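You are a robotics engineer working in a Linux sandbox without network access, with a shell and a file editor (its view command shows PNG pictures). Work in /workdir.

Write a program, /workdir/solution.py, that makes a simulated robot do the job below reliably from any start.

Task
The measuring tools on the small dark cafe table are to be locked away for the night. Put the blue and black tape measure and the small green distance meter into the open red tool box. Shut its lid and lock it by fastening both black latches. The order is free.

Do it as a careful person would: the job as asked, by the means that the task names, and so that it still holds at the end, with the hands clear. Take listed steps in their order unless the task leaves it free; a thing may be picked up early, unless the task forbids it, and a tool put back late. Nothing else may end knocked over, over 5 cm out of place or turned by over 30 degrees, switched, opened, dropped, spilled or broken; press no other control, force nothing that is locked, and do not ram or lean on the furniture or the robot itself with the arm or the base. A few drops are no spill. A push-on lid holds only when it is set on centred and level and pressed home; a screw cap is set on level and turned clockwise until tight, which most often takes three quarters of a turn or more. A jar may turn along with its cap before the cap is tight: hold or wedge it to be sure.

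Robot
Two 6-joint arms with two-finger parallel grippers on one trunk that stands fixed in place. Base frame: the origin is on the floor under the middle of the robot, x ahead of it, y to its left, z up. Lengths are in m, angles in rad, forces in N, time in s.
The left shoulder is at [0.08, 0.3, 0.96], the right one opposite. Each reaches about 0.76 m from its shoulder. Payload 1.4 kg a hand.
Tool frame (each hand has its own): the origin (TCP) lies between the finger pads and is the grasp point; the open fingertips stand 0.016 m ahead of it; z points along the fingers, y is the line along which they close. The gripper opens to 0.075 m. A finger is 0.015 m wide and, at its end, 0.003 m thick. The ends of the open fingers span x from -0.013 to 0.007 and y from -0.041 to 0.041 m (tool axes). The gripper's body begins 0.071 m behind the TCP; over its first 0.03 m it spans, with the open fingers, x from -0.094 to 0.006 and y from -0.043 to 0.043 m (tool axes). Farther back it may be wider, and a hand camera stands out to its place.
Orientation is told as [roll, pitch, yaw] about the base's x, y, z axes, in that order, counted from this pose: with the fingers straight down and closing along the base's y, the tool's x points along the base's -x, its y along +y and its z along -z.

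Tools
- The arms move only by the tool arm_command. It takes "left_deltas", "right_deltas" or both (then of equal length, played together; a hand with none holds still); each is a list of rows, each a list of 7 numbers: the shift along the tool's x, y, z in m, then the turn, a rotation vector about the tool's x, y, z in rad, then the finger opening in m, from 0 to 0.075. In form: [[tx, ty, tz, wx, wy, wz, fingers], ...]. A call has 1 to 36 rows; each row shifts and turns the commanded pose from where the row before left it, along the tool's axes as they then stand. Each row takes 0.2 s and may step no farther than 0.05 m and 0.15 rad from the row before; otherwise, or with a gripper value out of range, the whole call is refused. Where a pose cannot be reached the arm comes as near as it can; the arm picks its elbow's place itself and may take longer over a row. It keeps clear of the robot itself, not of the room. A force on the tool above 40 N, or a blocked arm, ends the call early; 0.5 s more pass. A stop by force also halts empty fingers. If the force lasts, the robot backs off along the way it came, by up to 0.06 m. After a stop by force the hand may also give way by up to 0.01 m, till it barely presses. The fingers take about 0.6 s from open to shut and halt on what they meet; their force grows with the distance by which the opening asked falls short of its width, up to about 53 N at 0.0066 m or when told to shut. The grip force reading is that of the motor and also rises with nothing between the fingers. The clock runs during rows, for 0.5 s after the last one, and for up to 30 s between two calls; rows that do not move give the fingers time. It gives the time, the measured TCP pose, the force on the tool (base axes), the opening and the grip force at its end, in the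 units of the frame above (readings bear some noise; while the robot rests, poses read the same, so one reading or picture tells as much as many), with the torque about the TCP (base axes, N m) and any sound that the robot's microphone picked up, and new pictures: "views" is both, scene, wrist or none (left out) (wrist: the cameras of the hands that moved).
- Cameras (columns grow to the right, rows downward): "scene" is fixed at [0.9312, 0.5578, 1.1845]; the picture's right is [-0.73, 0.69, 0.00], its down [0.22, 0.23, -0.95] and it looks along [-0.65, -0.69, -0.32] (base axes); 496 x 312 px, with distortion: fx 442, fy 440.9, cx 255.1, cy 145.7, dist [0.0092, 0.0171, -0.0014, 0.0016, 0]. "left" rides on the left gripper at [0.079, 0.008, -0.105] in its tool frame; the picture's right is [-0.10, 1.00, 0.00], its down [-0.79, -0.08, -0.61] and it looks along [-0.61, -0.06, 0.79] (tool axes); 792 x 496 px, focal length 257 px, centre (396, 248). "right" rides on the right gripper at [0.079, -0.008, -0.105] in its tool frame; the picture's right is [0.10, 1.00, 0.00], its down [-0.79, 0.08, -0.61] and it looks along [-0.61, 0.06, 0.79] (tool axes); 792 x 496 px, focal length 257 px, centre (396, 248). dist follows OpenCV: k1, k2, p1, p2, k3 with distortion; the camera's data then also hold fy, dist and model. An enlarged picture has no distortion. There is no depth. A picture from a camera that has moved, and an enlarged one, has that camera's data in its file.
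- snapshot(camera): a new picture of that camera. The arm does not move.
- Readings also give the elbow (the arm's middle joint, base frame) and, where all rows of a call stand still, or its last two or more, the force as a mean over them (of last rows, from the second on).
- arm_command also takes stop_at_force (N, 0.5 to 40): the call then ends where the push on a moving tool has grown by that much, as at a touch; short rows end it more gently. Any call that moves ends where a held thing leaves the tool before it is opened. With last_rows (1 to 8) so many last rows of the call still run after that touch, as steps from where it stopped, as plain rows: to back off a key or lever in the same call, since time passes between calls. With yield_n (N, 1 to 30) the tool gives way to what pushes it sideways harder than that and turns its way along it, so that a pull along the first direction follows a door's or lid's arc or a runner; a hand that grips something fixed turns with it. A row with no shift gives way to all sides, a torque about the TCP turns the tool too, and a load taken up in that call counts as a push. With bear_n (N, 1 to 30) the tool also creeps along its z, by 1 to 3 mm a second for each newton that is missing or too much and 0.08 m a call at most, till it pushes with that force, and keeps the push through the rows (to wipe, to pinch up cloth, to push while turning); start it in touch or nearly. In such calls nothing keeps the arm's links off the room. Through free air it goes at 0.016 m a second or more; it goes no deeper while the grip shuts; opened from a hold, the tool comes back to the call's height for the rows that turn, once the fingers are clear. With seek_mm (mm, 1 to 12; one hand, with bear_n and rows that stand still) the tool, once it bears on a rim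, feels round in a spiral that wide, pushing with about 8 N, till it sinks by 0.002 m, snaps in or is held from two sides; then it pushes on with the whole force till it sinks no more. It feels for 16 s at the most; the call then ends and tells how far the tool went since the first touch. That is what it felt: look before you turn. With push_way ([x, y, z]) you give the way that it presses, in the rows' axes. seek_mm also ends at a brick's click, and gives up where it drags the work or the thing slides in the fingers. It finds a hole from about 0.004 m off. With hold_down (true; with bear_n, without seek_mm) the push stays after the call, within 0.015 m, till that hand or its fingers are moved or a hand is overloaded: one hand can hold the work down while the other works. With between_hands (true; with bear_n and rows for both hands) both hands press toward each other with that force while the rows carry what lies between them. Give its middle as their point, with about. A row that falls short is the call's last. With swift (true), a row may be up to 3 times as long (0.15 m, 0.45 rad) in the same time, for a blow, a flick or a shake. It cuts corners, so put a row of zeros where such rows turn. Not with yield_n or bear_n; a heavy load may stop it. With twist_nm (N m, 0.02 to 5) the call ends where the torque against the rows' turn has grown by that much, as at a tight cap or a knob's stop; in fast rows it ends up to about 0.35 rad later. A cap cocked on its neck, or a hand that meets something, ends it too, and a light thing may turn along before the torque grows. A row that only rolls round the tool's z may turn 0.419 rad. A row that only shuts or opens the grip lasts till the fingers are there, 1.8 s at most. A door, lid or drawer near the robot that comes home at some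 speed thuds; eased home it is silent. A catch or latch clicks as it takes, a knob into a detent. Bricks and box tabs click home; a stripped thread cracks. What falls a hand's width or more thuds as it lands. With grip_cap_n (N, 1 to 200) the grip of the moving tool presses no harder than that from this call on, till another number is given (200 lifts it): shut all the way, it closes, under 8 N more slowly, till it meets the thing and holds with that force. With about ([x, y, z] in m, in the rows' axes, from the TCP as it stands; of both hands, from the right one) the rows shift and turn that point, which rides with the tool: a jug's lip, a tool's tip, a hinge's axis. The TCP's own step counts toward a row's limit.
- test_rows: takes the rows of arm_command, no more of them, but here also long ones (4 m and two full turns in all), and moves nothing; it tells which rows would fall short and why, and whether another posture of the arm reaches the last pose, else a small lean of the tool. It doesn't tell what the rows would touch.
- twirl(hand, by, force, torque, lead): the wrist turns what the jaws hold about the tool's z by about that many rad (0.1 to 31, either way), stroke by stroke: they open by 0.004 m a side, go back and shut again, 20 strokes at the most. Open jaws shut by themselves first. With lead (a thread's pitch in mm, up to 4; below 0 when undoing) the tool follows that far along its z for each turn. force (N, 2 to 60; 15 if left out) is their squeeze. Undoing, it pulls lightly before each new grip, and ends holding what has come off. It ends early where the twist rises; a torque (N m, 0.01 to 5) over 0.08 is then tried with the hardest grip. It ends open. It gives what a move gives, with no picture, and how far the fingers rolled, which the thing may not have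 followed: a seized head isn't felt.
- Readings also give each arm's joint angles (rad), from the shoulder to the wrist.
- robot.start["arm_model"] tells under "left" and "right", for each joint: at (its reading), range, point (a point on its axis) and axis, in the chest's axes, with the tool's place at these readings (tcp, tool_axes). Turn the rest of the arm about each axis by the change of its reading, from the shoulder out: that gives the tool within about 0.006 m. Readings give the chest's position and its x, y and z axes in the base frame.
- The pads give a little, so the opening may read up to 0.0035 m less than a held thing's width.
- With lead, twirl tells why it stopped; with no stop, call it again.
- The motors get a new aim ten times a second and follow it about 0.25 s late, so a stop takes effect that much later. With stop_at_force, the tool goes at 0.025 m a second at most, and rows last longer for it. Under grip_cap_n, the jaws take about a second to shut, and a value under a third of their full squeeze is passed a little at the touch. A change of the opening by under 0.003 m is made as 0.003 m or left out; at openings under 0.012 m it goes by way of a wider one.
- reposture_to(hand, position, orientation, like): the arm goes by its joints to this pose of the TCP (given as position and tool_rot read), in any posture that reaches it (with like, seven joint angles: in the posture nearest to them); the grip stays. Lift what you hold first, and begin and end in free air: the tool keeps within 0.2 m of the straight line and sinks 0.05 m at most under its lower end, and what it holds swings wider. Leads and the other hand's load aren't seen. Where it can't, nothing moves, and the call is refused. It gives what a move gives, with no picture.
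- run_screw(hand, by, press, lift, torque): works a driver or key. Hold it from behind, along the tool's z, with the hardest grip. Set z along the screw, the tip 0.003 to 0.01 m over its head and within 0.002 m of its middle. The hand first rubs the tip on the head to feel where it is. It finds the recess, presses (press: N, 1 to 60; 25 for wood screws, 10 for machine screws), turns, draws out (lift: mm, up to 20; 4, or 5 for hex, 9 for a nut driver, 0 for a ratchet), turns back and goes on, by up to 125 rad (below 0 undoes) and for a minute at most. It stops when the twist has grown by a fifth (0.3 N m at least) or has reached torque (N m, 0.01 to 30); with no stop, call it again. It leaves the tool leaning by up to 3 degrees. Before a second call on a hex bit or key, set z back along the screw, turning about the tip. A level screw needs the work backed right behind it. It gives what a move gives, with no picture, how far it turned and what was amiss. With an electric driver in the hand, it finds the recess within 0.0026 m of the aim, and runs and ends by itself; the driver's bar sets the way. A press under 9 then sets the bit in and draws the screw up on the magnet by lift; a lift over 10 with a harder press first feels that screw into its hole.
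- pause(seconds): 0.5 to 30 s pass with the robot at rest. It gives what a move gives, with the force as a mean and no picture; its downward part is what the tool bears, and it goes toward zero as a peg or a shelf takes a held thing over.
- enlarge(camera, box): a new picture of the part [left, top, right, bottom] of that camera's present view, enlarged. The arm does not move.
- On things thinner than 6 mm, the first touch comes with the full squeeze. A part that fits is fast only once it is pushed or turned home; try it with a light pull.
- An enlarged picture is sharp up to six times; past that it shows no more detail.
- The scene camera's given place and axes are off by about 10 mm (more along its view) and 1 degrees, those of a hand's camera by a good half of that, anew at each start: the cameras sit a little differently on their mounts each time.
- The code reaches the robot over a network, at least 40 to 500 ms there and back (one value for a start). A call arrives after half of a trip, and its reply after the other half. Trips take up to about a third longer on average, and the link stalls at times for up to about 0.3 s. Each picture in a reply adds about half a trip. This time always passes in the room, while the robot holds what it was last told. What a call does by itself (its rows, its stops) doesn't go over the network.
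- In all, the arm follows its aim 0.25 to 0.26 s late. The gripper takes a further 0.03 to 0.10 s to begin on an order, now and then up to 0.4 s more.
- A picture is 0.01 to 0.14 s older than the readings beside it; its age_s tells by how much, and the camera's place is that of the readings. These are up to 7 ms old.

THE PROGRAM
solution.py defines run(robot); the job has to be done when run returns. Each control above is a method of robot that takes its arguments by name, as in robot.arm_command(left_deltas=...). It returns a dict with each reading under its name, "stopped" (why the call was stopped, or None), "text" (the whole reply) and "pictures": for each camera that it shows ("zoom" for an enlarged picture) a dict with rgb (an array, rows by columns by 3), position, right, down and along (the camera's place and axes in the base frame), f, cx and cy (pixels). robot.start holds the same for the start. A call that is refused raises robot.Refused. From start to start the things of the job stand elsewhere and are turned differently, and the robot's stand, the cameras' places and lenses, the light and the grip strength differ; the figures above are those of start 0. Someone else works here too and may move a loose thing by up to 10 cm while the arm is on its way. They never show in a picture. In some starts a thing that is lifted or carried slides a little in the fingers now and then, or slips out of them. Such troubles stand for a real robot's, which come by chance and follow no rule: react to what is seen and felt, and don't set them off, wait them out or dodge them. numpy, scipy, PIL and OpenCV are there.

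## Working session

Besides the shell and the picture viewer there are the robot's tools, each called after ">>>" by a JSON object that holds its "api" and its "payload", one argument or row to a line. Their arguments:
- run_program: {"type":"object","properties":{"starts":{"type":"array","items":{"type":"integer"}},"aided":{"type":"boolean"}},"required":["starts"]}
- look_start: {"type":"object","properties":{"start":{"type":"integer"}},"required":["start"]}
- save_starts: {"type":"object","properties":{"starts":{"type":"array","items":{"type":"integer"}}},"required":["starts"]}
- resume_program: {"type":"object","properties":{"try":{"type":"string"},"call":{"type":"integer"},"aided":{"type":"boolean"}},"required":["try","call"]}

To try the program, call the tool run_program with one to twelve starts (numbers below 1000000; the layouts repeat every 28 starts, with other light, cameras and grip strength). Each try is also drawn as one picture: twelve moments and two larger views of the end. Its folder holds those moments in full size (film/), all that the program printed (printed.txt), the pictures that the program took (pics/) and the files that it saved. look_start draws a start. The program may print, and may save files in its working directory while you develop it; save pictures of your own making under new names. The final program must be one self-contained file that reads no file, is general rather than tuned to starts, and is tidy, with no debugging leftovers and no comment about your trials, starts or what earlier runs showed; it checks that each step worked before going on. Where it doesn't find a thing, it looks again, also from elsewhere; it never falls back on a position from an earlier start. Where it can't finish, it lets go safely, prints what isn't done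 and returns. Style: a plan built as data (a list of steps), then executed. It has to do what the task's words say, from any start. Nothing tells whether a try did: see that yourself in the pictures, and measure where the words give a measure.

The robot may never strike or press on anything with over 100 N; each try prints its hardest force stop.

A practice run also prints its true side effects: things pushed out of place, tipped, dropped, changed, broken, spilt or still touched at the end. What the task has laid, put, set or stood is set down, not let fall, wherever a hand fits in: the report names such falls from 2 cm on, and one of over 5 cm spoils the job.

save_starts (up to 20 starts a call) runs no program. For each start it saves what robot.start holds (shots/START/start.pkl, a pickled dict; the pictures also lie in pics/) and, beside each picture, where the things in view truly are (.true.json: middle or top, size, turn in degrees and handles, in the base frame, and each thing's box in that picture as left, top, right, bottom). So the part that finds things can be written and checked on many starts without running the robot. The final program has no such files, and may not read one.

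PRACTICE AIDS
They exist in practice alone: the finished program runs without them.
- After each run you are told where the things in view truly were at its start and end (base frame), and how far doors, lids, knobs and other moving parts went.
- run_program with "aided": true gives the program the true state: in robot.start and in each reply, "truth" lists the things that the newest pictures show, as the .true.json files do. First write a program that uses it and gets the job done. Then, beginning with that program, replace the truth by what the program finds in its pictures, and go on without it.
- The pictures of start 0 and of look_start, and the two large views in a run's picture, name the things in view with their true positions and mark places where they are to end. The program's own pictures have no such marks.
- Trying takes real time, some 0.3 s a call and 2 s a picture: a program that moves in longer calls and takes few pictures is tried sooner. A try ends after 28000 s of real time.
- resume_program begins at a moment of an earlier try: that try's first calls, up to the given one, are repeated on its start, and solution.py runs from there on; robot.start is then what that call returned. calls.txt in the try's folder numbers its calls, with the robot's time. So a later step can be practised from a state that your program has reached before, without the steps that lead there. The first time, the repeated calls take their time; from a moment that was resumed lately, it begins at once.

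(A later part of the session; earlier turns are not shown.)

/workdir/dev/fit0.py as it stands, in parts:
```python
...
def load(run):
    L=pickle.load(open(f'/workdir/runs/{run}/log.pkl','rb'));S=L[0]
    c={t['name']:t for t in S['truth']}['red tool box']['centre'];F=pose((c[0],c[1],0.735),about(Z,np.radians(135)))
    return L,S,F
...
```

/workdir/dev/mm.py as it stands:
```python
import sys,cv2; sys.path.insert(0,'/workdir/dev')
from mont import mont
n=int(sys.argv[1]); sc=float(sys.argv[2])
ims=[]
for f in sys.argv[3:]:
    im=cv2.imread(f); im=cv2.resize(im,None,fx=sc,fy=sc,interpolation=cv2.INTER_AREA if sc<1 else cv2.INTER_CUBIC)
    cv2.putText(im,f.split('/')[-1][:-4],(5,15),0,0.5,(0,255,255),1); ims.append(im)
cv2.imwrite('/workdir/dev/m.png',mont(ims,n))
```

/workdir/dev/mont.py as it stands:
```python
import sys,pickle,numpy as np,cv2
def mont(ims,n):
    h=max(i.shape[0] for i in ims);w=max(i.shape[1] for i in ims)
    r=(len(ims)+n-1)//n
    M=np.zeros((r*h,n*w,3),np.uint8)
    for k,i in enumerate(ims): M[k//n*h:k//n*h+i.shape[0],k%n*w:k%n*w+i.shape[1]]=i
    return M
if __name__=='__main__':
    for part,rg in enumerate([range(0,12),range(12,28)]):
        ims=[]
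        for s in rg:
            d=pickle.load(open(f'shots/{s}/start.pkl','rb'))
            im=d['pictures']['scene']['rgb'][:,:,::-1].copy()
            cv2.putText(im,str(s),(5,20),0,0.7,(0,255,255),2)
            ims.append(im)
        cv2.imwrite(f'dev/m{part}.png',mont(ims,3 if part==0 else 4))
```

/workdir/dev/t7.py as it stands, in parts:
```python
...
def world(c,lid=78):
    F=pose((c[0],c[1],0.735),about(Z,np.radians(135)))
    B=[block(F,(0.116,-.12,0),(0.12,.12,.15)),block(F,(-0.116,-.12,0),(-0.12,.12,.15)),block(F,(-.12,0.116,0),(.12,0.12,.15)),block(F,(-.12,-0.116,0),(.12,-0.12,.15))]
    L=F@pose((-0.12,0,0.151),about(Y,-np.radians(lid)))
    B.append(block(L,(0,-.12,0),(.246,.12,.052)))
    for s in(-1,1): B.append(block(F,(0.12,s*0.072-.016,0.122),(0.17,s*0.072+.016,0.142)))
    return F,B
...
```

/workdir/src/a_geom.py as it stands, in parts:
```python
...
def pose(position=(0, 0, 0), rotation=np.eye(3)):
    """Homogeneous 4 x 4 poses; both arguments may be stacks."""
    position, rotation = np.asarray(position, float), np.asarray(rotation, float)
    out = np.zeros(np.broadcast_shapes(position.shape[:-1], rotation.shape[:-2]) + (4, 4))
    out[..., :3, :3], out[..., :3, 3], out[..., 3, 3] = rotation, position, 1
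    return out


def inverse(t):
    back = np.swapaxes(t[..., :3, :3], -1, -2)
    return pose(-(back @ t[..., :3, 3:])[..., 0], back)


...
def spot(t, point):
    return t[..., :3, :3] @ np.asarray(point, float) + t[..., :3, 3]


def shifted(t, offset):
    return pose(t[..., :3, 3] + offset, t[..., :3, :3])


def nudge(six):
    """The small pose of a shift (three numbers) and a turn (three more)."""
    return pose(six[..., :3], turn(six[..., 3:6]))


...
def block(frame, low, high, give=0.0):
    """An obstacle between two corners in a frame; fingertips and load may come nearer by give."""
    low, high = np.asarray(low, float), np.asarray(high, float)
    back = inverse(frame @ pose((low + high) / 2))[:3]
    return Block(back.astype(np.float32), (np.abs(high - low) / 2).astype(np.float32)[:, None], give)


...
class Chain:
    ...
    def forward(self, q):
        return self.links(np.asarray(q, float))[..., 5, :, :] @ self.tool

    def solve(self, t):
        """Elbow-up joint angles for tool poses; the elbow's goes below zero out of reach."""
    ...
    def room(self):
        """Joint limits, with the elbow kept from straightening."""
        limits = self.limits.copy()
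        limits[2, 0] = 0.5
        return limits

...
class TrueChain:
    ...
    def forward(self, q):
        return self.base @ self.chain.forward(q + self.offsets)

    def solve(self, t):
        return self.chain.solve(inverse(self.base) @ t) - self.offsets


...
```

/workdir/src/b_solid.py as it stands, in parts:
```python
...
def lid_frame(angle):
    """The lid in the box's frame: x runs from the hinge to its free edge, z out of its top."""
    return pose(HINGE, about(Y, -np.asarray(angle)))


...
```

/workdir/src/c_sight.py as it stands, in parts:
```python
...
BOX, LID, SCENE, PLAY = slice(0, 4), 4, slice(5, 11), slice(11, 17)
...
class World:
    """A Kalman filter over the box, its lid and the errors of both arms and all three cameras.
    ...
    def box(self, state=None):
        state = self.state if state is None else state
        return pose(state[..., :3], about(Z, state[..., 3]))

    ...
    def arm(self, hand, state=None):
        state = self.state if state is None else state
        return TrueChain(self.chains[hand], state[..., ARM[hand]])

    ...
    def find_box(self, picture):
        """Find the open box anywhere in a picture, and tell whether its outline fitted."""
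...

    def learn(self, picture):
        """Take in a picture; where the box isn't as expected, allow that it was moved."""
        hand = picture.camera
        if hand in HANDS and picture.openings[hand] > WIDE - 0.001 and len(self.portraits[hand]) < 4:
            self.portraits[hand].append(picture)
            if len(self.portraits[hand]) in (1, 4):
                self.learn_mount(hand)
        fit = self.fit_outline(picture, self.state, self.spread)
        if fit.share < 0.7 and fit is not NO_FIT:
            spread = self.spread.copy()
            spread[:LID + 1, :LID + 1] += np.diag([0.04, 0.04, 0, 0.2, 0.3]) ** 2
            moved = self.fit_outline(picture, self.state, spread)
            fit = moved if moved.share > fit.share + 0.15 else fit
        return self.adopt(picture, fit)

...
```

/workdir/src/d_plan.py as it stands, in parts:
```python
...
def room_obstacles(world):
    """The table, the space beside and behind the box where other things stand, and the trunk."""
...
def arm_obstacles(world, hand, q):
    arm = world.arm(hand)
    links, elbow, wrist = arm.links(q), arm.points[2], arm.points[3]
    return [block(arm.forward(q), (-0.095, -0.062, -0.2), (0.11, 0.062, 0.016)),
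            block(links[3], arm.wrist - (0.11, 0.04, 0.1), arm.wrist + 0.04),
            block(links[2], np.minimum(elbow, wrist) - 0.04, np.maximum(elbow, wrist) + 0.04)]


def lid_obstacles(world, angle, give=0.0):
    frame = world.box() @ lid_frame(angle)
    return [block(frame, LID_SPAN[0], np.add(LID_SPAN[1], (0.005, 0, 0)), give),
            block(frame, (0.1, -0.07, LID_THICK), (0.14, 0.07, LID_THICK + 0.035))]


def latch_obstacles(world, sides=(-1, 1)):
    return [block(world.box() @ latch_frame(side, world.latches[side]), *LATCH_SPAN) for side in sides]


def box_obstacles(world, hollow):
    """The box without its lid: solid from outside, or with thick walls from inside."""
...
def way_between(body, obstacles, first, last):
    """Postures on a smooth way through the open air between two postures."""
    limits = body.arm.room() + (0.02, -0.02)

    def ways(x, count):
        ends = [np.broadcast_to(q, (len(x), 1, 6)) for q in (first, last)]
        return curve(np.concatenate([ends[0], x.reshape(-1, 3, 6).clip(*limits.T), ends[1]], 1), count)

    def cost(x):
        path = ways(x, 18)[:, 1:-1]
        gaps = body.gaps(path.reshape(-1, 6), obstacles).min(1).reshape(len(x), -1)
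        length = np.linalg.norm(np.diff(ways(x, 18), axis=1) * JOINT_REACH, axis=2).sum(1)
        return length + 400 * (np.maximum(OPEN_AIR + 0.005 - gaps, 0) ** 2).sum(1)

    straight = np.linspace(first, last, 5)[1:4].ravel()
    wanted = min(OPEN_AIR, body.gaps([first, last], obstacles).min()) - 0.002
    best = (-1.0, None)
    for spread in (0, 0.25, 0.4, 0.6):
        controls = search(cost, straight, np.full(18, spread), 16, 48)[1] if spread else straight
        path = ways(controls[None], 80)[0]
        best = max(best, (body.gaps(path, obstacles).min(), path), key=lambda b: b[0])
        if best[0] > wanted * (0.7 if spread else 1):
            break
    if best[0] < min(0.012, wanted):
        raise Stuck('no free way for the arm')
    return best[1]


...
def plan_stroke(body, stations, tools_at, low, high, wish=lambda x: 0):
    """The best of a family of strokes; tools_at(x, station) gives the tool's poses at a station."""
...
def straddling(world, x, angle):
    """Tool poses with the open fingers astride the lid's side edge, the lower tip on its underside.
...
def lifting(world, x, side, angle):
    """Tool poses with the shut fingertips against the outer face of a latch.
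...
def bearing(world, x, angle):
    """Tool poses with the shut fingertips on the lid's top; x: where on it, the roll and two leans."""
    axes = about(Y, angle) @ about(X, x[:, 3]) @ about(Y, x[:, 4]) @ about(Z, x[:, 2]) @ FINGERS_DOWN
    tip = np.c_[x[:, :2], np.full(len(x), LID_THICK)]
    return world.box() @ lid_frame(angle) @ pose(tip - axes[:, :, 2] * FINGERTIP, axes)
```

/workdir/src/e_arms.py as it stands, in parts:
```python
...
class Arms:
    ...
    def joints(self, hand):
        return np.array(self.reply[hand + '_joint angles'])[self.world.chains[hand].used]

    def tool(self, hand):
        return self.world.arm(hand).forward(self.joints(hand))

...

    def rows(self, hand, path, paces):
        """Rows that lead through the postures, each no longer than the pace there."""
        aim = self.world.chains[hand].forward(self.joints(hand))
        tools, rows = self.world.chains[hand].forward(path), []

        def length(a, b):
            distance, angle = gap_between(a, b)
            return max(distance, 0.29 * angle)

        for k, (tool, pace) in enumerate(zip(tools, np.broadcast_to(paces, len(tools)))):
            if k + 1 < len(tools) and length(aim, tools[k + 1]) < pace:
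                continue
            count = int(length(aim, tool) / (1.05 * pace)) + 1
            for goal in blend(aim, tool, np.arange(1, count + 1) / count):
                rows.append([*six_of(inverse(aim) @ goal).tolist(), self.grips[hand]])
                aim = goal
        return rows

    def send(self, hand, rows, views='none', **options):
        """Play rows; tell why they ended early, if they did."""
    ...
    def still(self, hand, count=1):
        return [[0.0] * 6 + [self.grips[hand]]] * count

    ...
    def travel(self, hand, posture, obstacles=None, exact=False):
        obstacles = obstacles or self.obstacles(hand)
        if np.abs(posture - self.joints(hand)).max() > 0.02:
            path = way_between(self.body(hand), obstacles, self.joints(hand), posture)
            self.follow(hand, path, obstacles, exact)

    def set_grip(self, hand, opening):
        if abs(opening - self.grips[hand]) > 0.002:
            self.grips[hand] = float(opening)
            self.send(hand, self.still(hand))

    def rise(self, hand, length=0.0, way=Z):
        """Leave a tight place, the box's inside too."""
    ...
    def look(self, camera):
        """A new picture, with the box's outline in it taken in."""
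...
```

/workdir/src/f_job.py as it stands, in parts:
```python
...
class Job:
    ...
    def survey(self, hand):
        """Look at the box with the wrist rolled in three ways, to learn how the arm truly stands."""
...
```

```bash
cd /workdir && python3 - <<'E'
p='src/e_arms.py';s=open(p).read()
s=s.replace('''    def rows(self, hand, path, paces):
        """Rows that lead through the postures, each no longer than the pace there."""
        aim = self.world.chains[hand].forward(self.joints(hand))
''','''    def rows(self, hand, path, paces, afresh=True):
        """Rows through the postures, none longer than its pace; afresh, from where the hand truly is."""
        aim = self.world.chains[hand].forward(self.joints(hand) if afresh else path[0])
''')
open(p,'w').write(s)
p='src/d_plan.py';s=open(p).read()
s=s.replace('''    limits = body.arm.room() + (0.02, -0.02)
''','''    limits = body.arm.room() + (0.1, -0.1)
    limits = np.array([np.min([limits[:, 0], first, last], 0), np.max([limits[:, 1], first, last], 0)]).T
''')
open(p,'w').write(s)
p='src/c_sight.py';s=open(p).read()
s=s.replace('''    def learn(self, picture):''','''    def unsettle(self, shift, lid_angle=None):
        """Allow that the box was pushed by about so much, and that the lid is now near an angle."""
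        self.spread[BOX, BOX] += np.diag([shift, shift, 0, 4 * shift]) ** 2
        if lid_angle is not None:
            self.state[LID], self.spread[LID], self.spread[:, LID] = lid_angle, 0, 0
            self.spread[LID, LID] = 0.1 ** 2

    def learn(self, picture):''')
open(p,'w').write(s)
E
cat > dev/e2.py <<'E'
def main(robot):
    job=Job(robot);job.find_box();W,A=job.world,job.arms
    job.survey('left');job.survey('right');h='right';A.rise(h);A.set_grip(h,WIDE)
    def tr(cam='scene'):
        p=A.look(cam);t=robot._truth;T('   TRUE',[t[k]['now'] for k in ('red tool box lid','red tool box first latch','red tool box second latch')],t['red tool box']['centre'],t['red tool box']['yaw'])
    base=room_obstacles(W)+arm_obstacles(W,'left',A.joints('left'))+latch_obstacles(W)+[block(W.box(),(-.12,-.12,0),(.12,.12,.15),.03)]
    first=W.lid;body=A.body(h)
    st=[(a,base+lid_obstacles(W,a+.04,0.025)) for a in np.linspace(first-.05,0.02,5)]
    cost,x=plan_stroke(body,st,lambda x,a:straddling(W,x,a),[-1,.17,-.7,0.05,-.15],[1,.215,.7,.3,.15],lambda x:2*(x[:,3]-.2)**2+x[:,4]**2-2*x[:,1])
    T('stroke',cost,x)
    def Q(a,back=0,out=0): return W.arm(h).solve(shifted(straddling(W,x[None],a)[0]@pose((0,0,-back)),out*W.box()[:3,1]))
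    def tips():
        t=inverse(W.box()@lid_frame(0))@A.tool(h);T('tips',[(spot(t,(0,s*.0375,.016))*1000).round() for s in(-1,1)])
    def go(path,pace,afresh=True,**k):
        return A.send(h,A.rows(h,np.array(path),pace,afresh)+A.still(h),**k)
    A.travel(h,Q(W.lid-.04,0.07));tr(h)
    go([Q(W.lid-.04,b) for b in (0.05,0.04)],0.011);go([Q(W.lid-.04,b) for b in np.linspace(.04,0,5)],0.011);tips()
    go([Q(b) for b in np.linspace(W.lid-.04,.6,12)],0.013,False);tips();W.unsettle(.003,.65);tr()
    go([Q(b) for b in np.linspace(.6,.06,22)],0.01,False);tips();W.unsettle(.003,.03);tr()
    go([Q(0.06,0,b) for b in np.linspace(0,.065,18)],0.005,False);tips();W.unsettle(.003,.0);tr(h);tr()
    A.rise(h,0.03);A.set_grip(h,0.0);A.set_grip('left',0.0)
    base=room_obstacles(W)+arm_obstacles(W,'left',A.joints('left'))+latch_obstacles(W)+box_obstacles(W,False)
    cost,x=plan_stroke(A.body(h),[(0,base+lid_obstacles(W,0,.03))],lambda x,a:bearing(W,x,a),[.17,-.03,-np.pi,-.3,-.3],[.2,.05,np.pi,.3,.3],lambda x:3*(x[:,3:]**2).sum(1)+20*(x[:,1]-.0)**2)
    T('bear',cost,x);top=bearing(W,x[None],0)[0]
    A.travel(h,W.arm(h).solve(shifted(top,.05*Z)));go([W.arm(h).solve(shifted(top,.002*Z))],.01)
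    stop=A.send(h,A.still(h,10),bear_n=30,hold_down=True,push_way=(-Z@A.tool(h)[:3,:3]).tolist());T('tip',spot(inverse(W.box())@A.tool(h),(0,0,FINGERTIP))*1000,A.reply['right_mean force']);W.unsettle(.003);tr()
    h='left'
    for side in(-1,1):
        body=A.body(h)
        base=room_obstacles(W)+arm_obstacles(W,'right',A.joints('right'))+latch_obstacles(W,[-side])+[block(W.box(),(-.12,-.12,0),(.12,.12,.2),.03)]
        st=[(a,base) for a in np.linspace(LATCH_OPEN+.3,0,4)]
        cost,x=plan_stroke(body,st,lambda x,a:lifting(W,x,side,a),[-np.pi,-.9,-.2,-.6,-.2],[np.pi,.9,.45,.6,.6],lambda x:0.3*(x[:,1:]**2).sum(1)+0.05*np.cos(x[:,0])**2)
        T('stroke',cost,x)
        def Q(a,back=0): return W.arm(h).solve(shifted(lifting(W,x[None],side,a)[0],back*W.box()[:3,0]))
        a0=LATCH_OPEN+.4
        A.travel(h,Q(a0,0.06));tr(h)
        go([Q(a0,.03)],0.011);go([Q(a0,b) for b in (0.02,.01,0)]+[Q(b) for b in np.linspace(a0,.35,12)],0.007);tr(h)
        go([Q(.15),Q(.1)],.006);T('tip',spot(inverse(W.box())@A.tool(h),(0,0,FINGERTIP))*1000);tr(h)
        d=(-0.006*W.box()[:3,0])@A.tool(h)[:3,:3];k=0
        while k<12:
            if robot._truth['red tool box %s latch'%('first' if side<0 else 'second')]['now']<1: break
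            stop=A.send(h,[[*d,0,0,0,0.0]]+A.still(h,2));k+=1;T('tip',spot(inverse(W.box())@A.tool(h),(0,0,FINGERTIP))*1000,np.array(A.reply['left_mean force'])@W.box()[:3,:3],np.array(A.reply['right_force'])@W.box()[:3,:3]);W.unsettle(.002);tr(h)
            if stop: break
        A.send(h,[[*-d*2,0,0,0,0.0]]*(k//2+2));go([Q(0,.07)],0.012);W.latches[side]=0;tr(h);tr()
    A.send('right',[[0,0,-.02,0,0,0,0.0]]*5);T('tip',spot(inverse(W.box())@A.tool('right'),(0,0,FINGERTIP))*1000);tr()
E
```

```text
(no output)
```

>>> {"api": "run_program", "payload": {
  "starts": [4,3],
  "aided": true
}}

```text
start 4: the program ran to its end; ended at 84 s after 30 calls; force stops 0; side effects: none; picture: runs/009_start4/film.png
truly, at the start (base frame, m): tape measure middle [0.312, 0.024, 0.768], turned -160.0 degrees; laser distance meter middle [0.39, 0.214, 0.749], turned -103.0 degrees; red tool box lid middle [0.615, -0.162, 1.009], turned to 78.0 degrees (shut 0.0, open 100.0); red tool box first latch middle [0.477, 0.077, 0.863], turned to 80.0 degrees (shut 0.0, open 80.0); red tool box second latch middle [0.375, -0.024, 0.863], turned to 80.0 degrees (shut 0.0, open 80.0); measure key middle [0.375, 0.218, 0.768], slid to -0.0 (shut 0.0, open 0.004); work glove middle [0.614, 0.3, 0.764]; red tool box middle [0.53, -0.078, 0.81], turned -135.0 degrees; work glove middle [0.692, 0.379, 0.764]; open screw box middle [0.715, 0.164, 0.809], turned 135.0 degrees; chipboard offcut middle [0.732, 0.279, 0.743], turned 137.0 degrees; open screw box middle [0.82, 0.242, 0.804], turned -130.0 degrees; black flask middle [0.507, -0.709, 1.015], turned 135.0 degrees; crumpled cloth middle [0.723, -0.595, 0.902], turned 165.0 degrees
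truly, at the end (base frame, m): tape measure middle [0.312, 0.024, 0.768], turned -160.0 degrees; laser distance meter middle [0.39, 0.214, 0.749], turned -103.0 degrees; red tool box lid middle [0.53, -0.078, 0.911], turned to -0.0 degrees (shut 0.0, open 100.0); red tool box first latch middle [0.477, 0.077, 0.863], turned to 80.0 degrees (shut 0.0, open 80.0); red tool box second latch middle [0.375, -0.025, 0.863], turned to 80.0 degrees (shut 0.0, open 80.0); red tool box middle [0.53, -0.078, 0.81], turned -135.0 degrees; measure key middle [0.375, 0.218, 0.768], slid to -0.0 (shut 0.0, open 0.004); open screw box middle [0.715, 0.164, 0.809], turned 135.0 degrees; work glove middle [0.614, 0.3, 0.764]
truly, parts that move: red tool box lid turns from 0 (shut) to 100 (open) degrees: 78 at the start, -0 to 78 on the way, -0 at the end; red tool box first latch turns from 0 (shut) to 80 (open) degrees: 80 at the start, 80 to 80 on the way, 80 at the end; red tool box second latch turns from 0 (shut) to 80 (open) degrees: 80 at the start, 80 to 80 on the way, 80 at the end; measure key slides from 0 (shut) to 4 (open) mm: -0 at the start, -0 to -0 on the way, -0 at the end
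Traceback (most recent call last):
  File "<string>", line 64, in logged_run
  File "/workdir/src/g_e2.py", line 25, in main
  File "/workdir/src/e_arms.py", line 78, in travel
    self.follow(hand, path, obstacles, exact)
    ~~~~~~~~~~~^^^^^^^^^^^^^^^^^^^^^^^^^^^^^^
  File "/workdir/src/e_arms.py", line 72, in follow
    raise Stuck(f'the {hand} arm stopped: {stop}')
<run_path>.Stuck: the right arm stopped: out of reach

start 3: the program ran to its end; ended at 40 s after 15 calls; force stops 0; side effects: none; picture: runs/009_start3/film.png
truly, at the start (base frame, m): tape measure middle [0.343, 0.064, 0.768], turned 92.0 degrees; laser distance meter middle [0.26, 0.006, 0.749], turned 61.0 degrees; red tool box lid middle [0.58, -0.198, 1.009], turned to 78.0 degrees (shut 0.0, open 100.0); red tool box first latch middle [0.442, 0.042, 0.863], turned to 80.0 degrees (shut 0.0, open 80.0); red tool box second latch middle [0.34, -0.06, 0.863], turned to 80.0 degrees (shut 0.0, open 80.0); work glove middle [0.579, 0.265, 0.764]; red tool box middle [0.495, -0.113, 0.81], turned -135.0 degrees; work glove middle [0.657, 0.344, 0.764]; measure key middle [0.273, -0.002, 0.768], slid to -0.0 (shut 0.0, open 0.004); chipboard offcut middle [0.697, 0.244, 0.743], turned 137.0 degrees; open screw box middle [0.68, 0.128, 0.809], turned 135.0 degrees; open screw box middle [0.784, 0.207, 0.804], turned -130.0 degrees
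truly, at the end (base frame, m): tape measure middle [0.343, 0.064, 0.768], turned 92.0 degrees; laser distance meter middle [0.26, 0.006, 0.749], turned 61.0 degrees; red tool box lid middle [0.58, -0.198, 1.009], turned to 78.0 degrees (shut 0.0, open 100.0); red tool box first latch middle [0.442, 0.042, 0.863], turned to 80.0 degrees (shut 0.0, open 80.0); red tool box second latch middle [0.34, -0.06, 0.863], turned to 80.0 degrees (shut 0.0, open 80.0); work glove middle [0.579, 0.265, 0.764]
truly, parts that move: red tool box lid turns from 0 (shut) to 100 (open) degrees: 78 at the start, 78 to 78 on the way, 78 at the end; red tool box first latch turns from 0 (shut) to 80 (open) degrees: 80 at the start, 80 to 80 on the way, 80 at the end; red tool box second latch turns from 0 (shut) to 80 (open) degrees: 80 at the start, 80 to 80 on the way, 80 at the end; measure key slides from 0 (shut) to 4 (open) mm: -0 at the start, -0 to -0 on the way, -0 at the end
Traceback (most recent call last):
  File "<string>", line 64, in logged_run
  File "/workdir/src/g_e2.py", line 16, in main
  File "/workdir/src/e_arms.py", line 78, in travel
    self.follow(hand, path, obstacles, exact)
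    ~~~~~~~~~~~^^^^^^^^^^^^^^^^^^^^^^^^^^^^^^
  File "/workdir/src/e_arms.py", line 72, in follow
    raise Stuck(f'the {hand} arm stopped: {stop}')
<run_path>.Stuck: the right arm stopped: out of reach
```

```bash
cd /workdir && grep -v -E 'confirm|discover' runs/009_start4/trace.txt | cut -c1-330 | sed -n '15,42p';  grep -v -E 'confirm|discover' runs/009_start3/trace.txt | cut -c1-330 | sed -n '15,17p'; python3 - <<'E'
import pickle
for r in ('009_start4','009_start3'):
    log=pickle.load(open(f'/workdir/runs/{r}/log.pkl','rb'))
    print(log[-1][2]['text'][-900:])
E
```

```text
stroke 0.02825754050999702 [ 0.56  0.2   0.13  0.2  -0.13]
#15 t48 r n36 p[ 49.88 -24.66 115.23] F[-0.9  1.3  1.9] o0.075   <main>
#16 t51 r n9 p[ 49.43 -27.94 108.95] F[-0.3  1.2  1.8] o0.075   <main>
#17 look right False [67.    0.51  0.08] box [525.56 -72.23 740.04] [135.48  77.62]  <main/tr>
   TRUE [78.0, 80.0, 80.0] [0.53, -0.078, 0.81] -135.0
#18 t53 r n4 p[ 50.46 -26.18 108.29] F[-3.6  0.6  0.2] o0.075   <main/go>
#19 t55 r n6 p[ 52.91 -22.69 109.06] F[-3.4 -0.4 -0.9] o0.075   <main/go>
tips [array([-23.,  81., 206.]), array([ 50.,  97., 194.])]
#20 t61 r n24 p[ 44.42 -13.53 103.92] F[ 3.   0.  -0.8] o0.075   <main/go>
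tips [array([114.,  77., 169.]), array([161.,  92., 113.])]
#21 look scene True [193.     0.8    0.65] box [525.55 -72.03 739.76] [135.47  41.68]  <main/tr>
   TRUE [42.0, 80.0, 80.0] [0.53, -0.078, 0.81] -135.0
#22 t67 r n22 p[40.15 -9.43 94.7 ] F[ 1.1 -1.1  4.9] o0.075   <main/go>
tips [array([186.,  77.,  81.]), array([199.,  94.,   9.])]
#23 look scene True [155.     0.87   0.33] box [525.45 -72.39 739.67] [135.59   4.49]  <main/tr>
   TRUE [4.9, 80.0, 80.0] [0.53, -0.078, 0.81] -135.0
#24 t72 r n18 p[ 35.76 -14.01  95.02] F[0.5 2.2 0.9] o0.075  heard: thud  <main/go>
tips [array([186., 141.,  84.]), array([198., 157.,  12.])]
#25 look right False [78.    0.6   0.53] box [525.45 -72.39 739.67] [135.59   0.  ]  <main/tr>
   TRUE [-0.0, 80.0, 80.0] [0.53, -0.078, 0.81] -135.0
#26 look scene True [152.     0.86   0.15] box [525.16 -72.07 739.52] [135.37  -0.38]  <main/tr>
   TRUE [-0.0, 80.0, 80.0] [0.53, -0.078, 0.81] -135.0
#27 t77 r n13 p[ 37.19 -14.61  99.8 ] F[ 0.3  2.3 -2. ] o0.075   <main>
#28 t79 r n1 p[ 37.17 -14.62 100.  ] F[-0.2  1.4 -2.4] o0.0   <main>
#29 t80 l n1 p[23.07 40.53 97.81] F[ 1.2 -0.3 -0.2] o0.0   <main>
bear 0.04228889409751892 [ 0.2   0.02  0.24 -0.05  0.01]
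#30 t84 r n15 p[ 47.06  -2.31 100.92] F[4.3 2.  1.9] o0.0  right hand out of reach, approached as far as the arm can: row 13 (row 13: joint 4 at its end (1 is at the shoulder); short by 0.003 m and 0.07 rad)  <main>
Traceback (most recent call last):
stroke 0.8659889388284777 [ 0.53  0.17  0.18  0.14 -0.06]
#15 t40 r n36 p[ 37.68 -17.74 131.79] F[0.  0.9 1.5] o0.0749  right hand out of reach, approached as far as the arm can: row 25 (row 25: joint 4 at its end (1 is at the shoulder); short by 0.019 m and 0.035 rad)  <main>
Traceback (most recent call last):
e: 84.1
left_position: [0.2306, 0.4054, 0.9781]
left_tool_rot: [-0.005, -0.035, 0.546]
left_force: [0.3, 0.0, -0.1]
left_moment: [0.0, -0.03, -0.02]
left_opening: 0.0
left_grip_force: 45.2
left_joint angles: [-0.555, -0.136, 0.0, 1.955, 1.288, 1.566, -0.01]
left_elbow: [0.0459, 0.2919, 1.2219]
right_position: [0.4706, -0.0231, 1.0092]
right_tool_rot: [-0.215, -0.047, 2.562]
right_force: [4.3, 2.0, 1.9]
right_moment: [0.02, 0.03, -0.07]
right_opening: 0.0
right_grip_force: 39.8
right_joint angles: [0.637, 0.756, 0.0, 0.672, 1.527, 1.452, -1.909]
right_elbow: [0.2221, -0.18, 1.1519]
right hand out of reach, approached as far as the arm can: row 13 (row 13: joint 4 at its end (1 is at the shoulder); short by 0.003 m and 0.07 rad)
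right joints allow a turn about the tool's z of: [0.0, 0.0]
chest position: [-0.0, -0.0001, 0.9601]
chest axes: [[1.0, 0.0, 0.0], [0.0, 1.0, 0.0], [0.0, 0.0, 1.0]]
t_position: [0.2303, 0.4044, 0.9787]
left_tool_rot: [-0.007, -0.045, 0.541]
left_force: [0.9, -0.1, -0.8]
left_moment: [-0.02, -0.04, -0.01]
left_opening: 0.0749
left_grip_force: 0.1
left_joint angles: [-0.553, -0.15, 0.0, 1.962, 1.285, 1.564, -0.012]
left_elbow: [0.044, 0.2901, 1.2209]
right_position: [0.3768, -0.1774, 1.3179]
right_tool_rot: [-2.415, -0.897, -2.721]
right_force: [0.0, 0.9, 1.5]
right_moment: [0.08, 0.02, -0.03]
right_opening: 0.0749
right_grip_force: 0.1
right_joint angles: [-0.117, -0.176, 0.0, 2.047, -1.536, 0.517, 0.703]
right_elbow: [0.034, -0.2971, 1.2201]
right hand out of reach, approached as far as the arm can: row 25 (row 25: joint 4 at its end (1 is at the shoulder); short by 0.019 m and 0.035 rad)
right joints allow a turn about the tool's z of: [0.349, -1.92]
chest position: [0.0, 0.0001, 0.96]
chest axes: [[1.0, 0.0, 0.0], [0.0, 1.0, 0.0], [0.0, 0.0, 1.0]]
```

```bash
cd /workdir/runs/006_start4 && python3 /workdir/dev/mm.py 2 0.9 ov/021l.jpg ov/027l.jpg ov/037l.jpg ov/043l.jpg ov/017l.jpg ov/033l.jpg; cd /workdir/dev; cat > v2.py <<'E'
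from lib import *
for r in sys.argv[1:]:
  log=pickle.load(open(f'/workdir/runs/{r}/log.pkl','rb'));W=World(log[0][2])
  J=lambda r,h:np.array(r[h+'_joint angles'])[W.chains[h].used]
  aim={h:W.chains[h].forward(J(log[0][2],h)) for h in HANDS};last={h:J(log[0][2],h) for h in HANDS}
  for n,(name,kw,r) in enumerate(log):
    if name!='arm_command': continue
    h='left' if 'left_deltas' in kw else 'right';ch=W.chains[h];qs=[ch.solve(aim[h])]
    for row in kw[h+'_deltas']: aim[h]=aim[h]@nudge(np.array(row[:6]));qs.append(ch.solve(aim[h]))
    q=J(r,h);m=ch.forward(q);d=qs[-1]-qs[max(-len(qs),-4)]
    print(n,h[0],'lag mm',((aim[h]-m)[:3,3]*1000).round(),'q lag mrad',((qs[-1]-q)*1000).round(),'dir',np.sign(d.round(2)).astype(int),'STOP' if r['stopped'] else '')
E
python3 v2.py 009_start4 006_start4
```

```text
1 l lag mm [-1. -3.  3.] q lag mrad [  8. -17.  13.  -9.  -2.   2.] dir [ 1 -1  1 -1 -1 -1] 
3 l lag mm [-2.  1.  0.] q lag mrad [ 3. -3. -0.  9.  5.  5.] dir [ 1 -1  1  1  1  1] 
5 l lag mm [ 1.  0. -2.] q lag mrad [-4.  3.  5. -7. -6. -2.] dir [-1  0  1 -1 -1 -1] 
7 l lag mm [1. 0. 4.] q lag mrad [ -0. -11.  -7.   4.   1.   8.] dir [-1 -1 -1  1  1  1] 
8 r lag mm [0. 1. 2.] q lag mrad [ 1. -9.  2. -1. -4.  0.] dir [ 0 -1  1 -1  0  0] 
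9 r lag mm [-2.  2.  3.] q lag mrad [ 7. -9.  1.  1. -4.  1.] dir [ 1 -1  1 -1 -1 -1] 
11 r lag mm [-2.  0. -1.] q lag mrad [ 6. -3.  6.  0. 10. 11.] dir [ 1  1 -1  1  1  1] 
13 r lag mm [-1.  1. -2.] q lag mrad [ 3.  9. -7. 10. -3. -7.] dir [ 1  0 -1  1  0 -1] 
15 r lag mm [ 1. -1. -6.] q lag mrad [ -5.  14.   5. -13. -10.  12.] dir [-1  1  1 -1 -1 -1] 
16 r lag mm [-0. -2. -5.] q lag mrad [ -6.  15.   3. -21.  -9.  15.] dir [-1  1  1 -1 -1 -1] 
18 r lag mm [ 3.  1. -2.] q lag mrad [  3.  14.  -4. -13.   6.   8.] dir [ 1  1 -1  1  1 -1] 
19 r lag mm [ 2.  2. -3.] q lag mrad [  7.  11.   0. -12.  11.   2.] dir [ 1  1 -1  1  1 -1] 
20 r lag mm [-3.  1. -1.] q lag mrad [ 8. -9.  8.  7.  9. -2.] dir [ 1 -1  1 -1  1 -1] 
22 r lag mm [1. 0. 2.] q lag mrad [  2.   7.   2. -22.   3.  -9.] dir [ 1  1  1 -1  1 -1] 
24 r lag mm [-2.  0. -1.] q lag mrad [ 6. -9.  4.  9.  7. -4.] dir [-1 -1  1  1 -1 -1] 
27 r lag mm [-1. -1.  8.] q lag mrad [ -5. -20. -13.  30.  -9. -13.] dir [-1 -1 -1  1 -1 -1] 
28 r lag mm [-1. -1.  6.] q lag mrad [ -4. -20.  -4.  13.  -5.  -1.] dir [0 0 0 0 0 0] 
29 l lag mm [-1. -1.  1.] q lag mrad [ 3. -9.  1.  4.  1.  8.] dir [0 0 0 0 0 0] 
30 r lag mm [-11.   1.   1.] q lag mrad [  54.  180. -348.  266.  116.  -30.] dir [ 1  1 -1  1  1 -1] 
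1 l lag mm [-1. -4.  3.] q lag mrad [ 10. -15.  10.  -9.  -4.   0.] dir [ 1 -1  1 -1 -1 -1] 
3 l lag mm [-2.  1.  0.] q lag mrad [ 0. -7.  5.  5. -0.  0.] dir [ 1 -1  1  1  1  1] 
5 l lag mm [0. 0. 0.] q lag mrad [-5. -2.  4. -4. -8. -6.] dir [-1  0  1 -1 -1 -1] 
7 r lag mm [-0.  0.  3.] q lag mrad [ -2. -16.   6.  -3.  -7.  -3.] dir [ 0 -1  1 -1 -1 -1] 
8 r lag mm [-2.  3.  1.] q lag mrad [-2. -5.  3. 10. -8.  9.] dir [-1 -1  1  1 -1  1] 
9 l lag mm [ 0.  2. -2.] q lag mrad [-8.  5.  5. -5. -4.  1.] dir [-1  1  1 -1 -1  1] 
11 l lag mm [-0.  2. -2.] q lag mrad [-8.  5.  5. -5. -4. -1.] dir [0 0 0 0 0 0] 
12 l lag mm [ 1. -4.  0.] q lag mrad [  7.  10. -13.  -0.   7.   0.] dir [ 1  1 -1 -1  1 -1] 
13 l lag mm [ 1. -3. -2.] q lag mrad [ 3. 13. -8. -5.  5. -3.] dir [ 1  1 -1 -1  1 -1] 
15 l lag mm [ 3.  1. -2.] q lag mrad [-8. 11. -9.  1. -2.  5.] dir [-1  1  1 -1 -1  1] 
16 l lag mm [ 2.  1. -2.] q lag mrad [-7.  9. -9.  6. -5.  3.] dir [-1  0  0  0 -1  1] 
18 l lag mm [ 2.  1. -2.] q lag mrad [-6.  9. -9.  6. -3.  1.] dir [0 0 0 0 0 0] 
19 l lag mm [ 8. -7. 11.] q lag mrad [ -3. -14. -19.  -9.  17.  -1.] dir [ 0 -1 -1  1  0 -1] 
20 l lag mm [ 8.  1. 15.] q lag mrad [ -6.  -3. -31. -11.  18.   2.] dir [ 0  1 -1  1 -1  0] 
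22 l lag mm [ 8.  1. 12.] q lag mrad [ -3.  -3. -21.  -8.  34.  -6.] dir [-1  1 -1  1  1 -1] 
23 l lag mm [ 6. -0. 19.] q lag mrad [  0. -29.   3.  -4.  28.  -4.] dir [ 1 -1  1 -1  1 -1] 
24 l lag mm [ 8.  2. 17.] q lag mrad [ -3.  -9. -26.   8.  39. -14.] dir [ 0  1 -1  1  0 -1] STOP
25 l lag mm [ 9.  3. 19.] q lag mrad [ -5.  -0. -54.  34.  39. -14.] dir [0 0 0 0 0 0] 
26 l lag mm [ 2. -0. 24.] q lag mrad [  3.  -9. -56.  38.  28. -17.] dir [ 0 -1  1 -1 -1  1] 
28 l lag mm [ 2. -1. 24.] q lag mrad [  5.  -9. -56.  38.  28. -17.] dir [0 0 0 0 0 0] 
29 l lag mm [ 4.  4. 14.] q lag mrad [ -2. -19. -30.  41.  23.   8.] dir [ 0  1  1  1 -1  1] 
31 l lag mm [ 3.  4. 13.] q lag mrad [  2. -28. -13.  34.  32.  -2.] dir [ 0  1  1 -1  0  0] 
32 l lag mm [ 3.  3. 14.] q lag mrad [  8. -32. -10.  32.  39.  -1.] dir [ 1  0  1  0  1 -1] 
34 l lag mm [ 4.  4. 14.] q lag mrad [  3. -32. -11.  32.  33.  -1.] dir [0 0 0 0 0 0] 
35 l lag mm [ 9.  2. 25.] q lag mrad [  4. -49. -40.  57.  32.   2.] dir [ 0 -1 -1  1  0  0] 
36 l lag mm [ 3. -7. 19.] q lag mrad [  14.   30. -110.   52.   31.  -24.] dir [ 1  1 -1  0 -1 -1] 
38 l lag mm [11. -4. 20.] q lag mrad [   4.   32. -119.   55.   46.  -18.] dir [ 1  1 -1  1  1  1] 
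39 l lag mm [ 9. -1. 18.] q lag mrad [  3.  11. -73.  37.  44. -18.] dir [ 0 -1  1 -1  1  1] 
40 l lag mm [ 5.  0. 13.] q lag mrad [  1.   4. -51.  41.  26. -16.] dir [ 0 -1  1 -1  0  0] STOP
41 l lag mm [ 5.  1. 13.] q lag mrad [  1.   4. -49.  38.  30. -16.] dir [0 0 0 0 0 0] 
42 l lag mm [ 3. -1. 21.] q lag mrad [   8.   14. -103.   68.   33.  -12.] dir [ 0 -1 -1  1  0  0] 
```

View /workdir/dev/m.png

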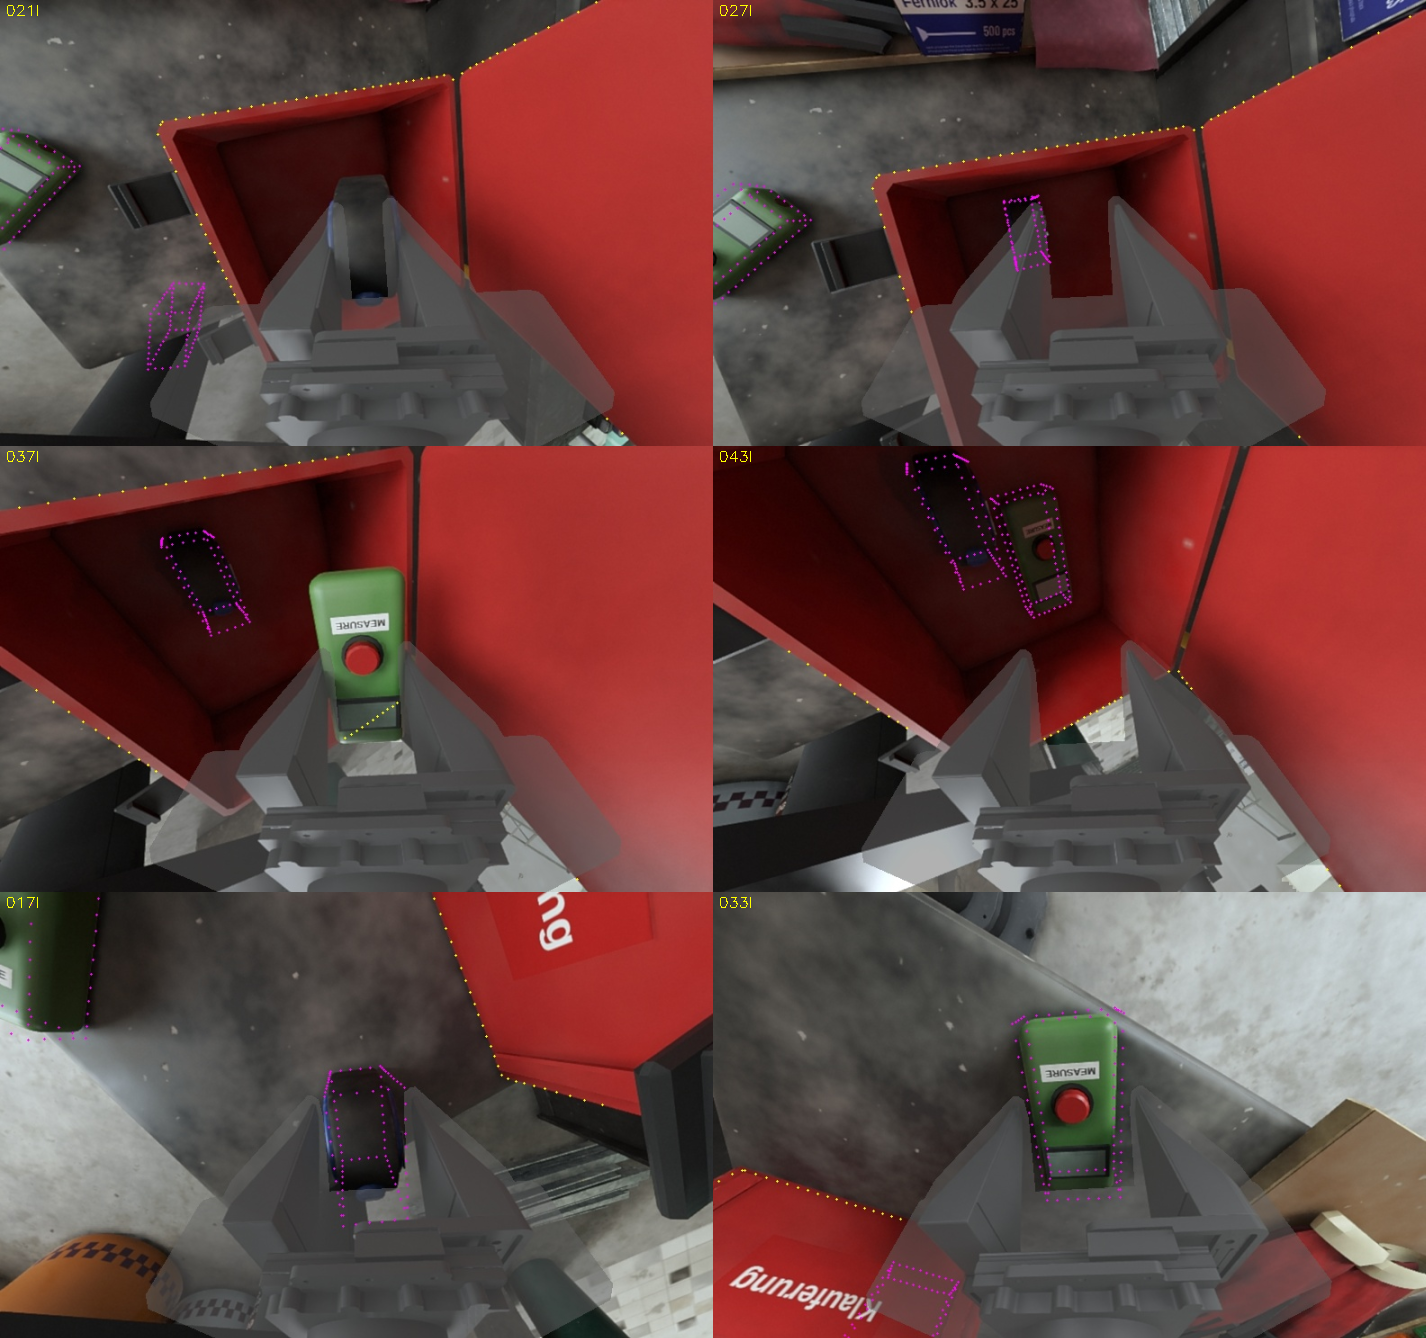

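```bash
cd /workdir/dev && cat > v3.py <<'E'
from lib import *
ims=[]
for f in ('006_start4/pics/043_left.png','006_start4/pics/037_left.png','007_start4/pics/044_left.png'):
    import os
    fs=sorted(glob.glob('/workdir/runs/006_start4/pics/*left.png'))
fs=fs[-2:]
for f in fs:
    im=cv2.imread(f);b,g,r=cv2.GaussianBlur(im.astype(np.float32),(0,0),1.0).transpose(2,0,1)
    if f==fs[-1]:
        for n,(x,y) in dict(tape=(255,60),tape2=(265,90),meter=(345,75),meter2=(372,135),floor=(300,190),floor2=(410,150),wall=(100,80),corner=(285,245),near=(310,100)).items(): print(n,r[y,x],g[y,x],b[y,x])
    m=np.clip((r-np.maximum(g,b))/(r+8),0,1)
    ims+=[np.clip(im[:300,100:550]*3.,0,255).astype(np.uint8),cv2.applyColorMap((m[:300,100:550]*255).astype(np.uint8),cv2.COLORMAP_JET)]
cv2.imwrite('m.png',np.vstack([np.hstack(ims[:2]),np.hstack(ims[2:])]))
E
python3 v3.py
```

```text
tape 16.891247 9.994753 8.698747
tape2 23.567272 15.746748 13.7737465
meter 38.3376 31.942019 19.110683
meter2 30.712488 27.80453 14.443961
floor 49.076916 14.164969 11.862474
floor2 52.70938 7.7425838 6.0685096
wall 43.444904 2.7483244 3.010466
corner 27.423027 4.6528974 3.8439667
near 20.547852 10.762507 14.534981
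```

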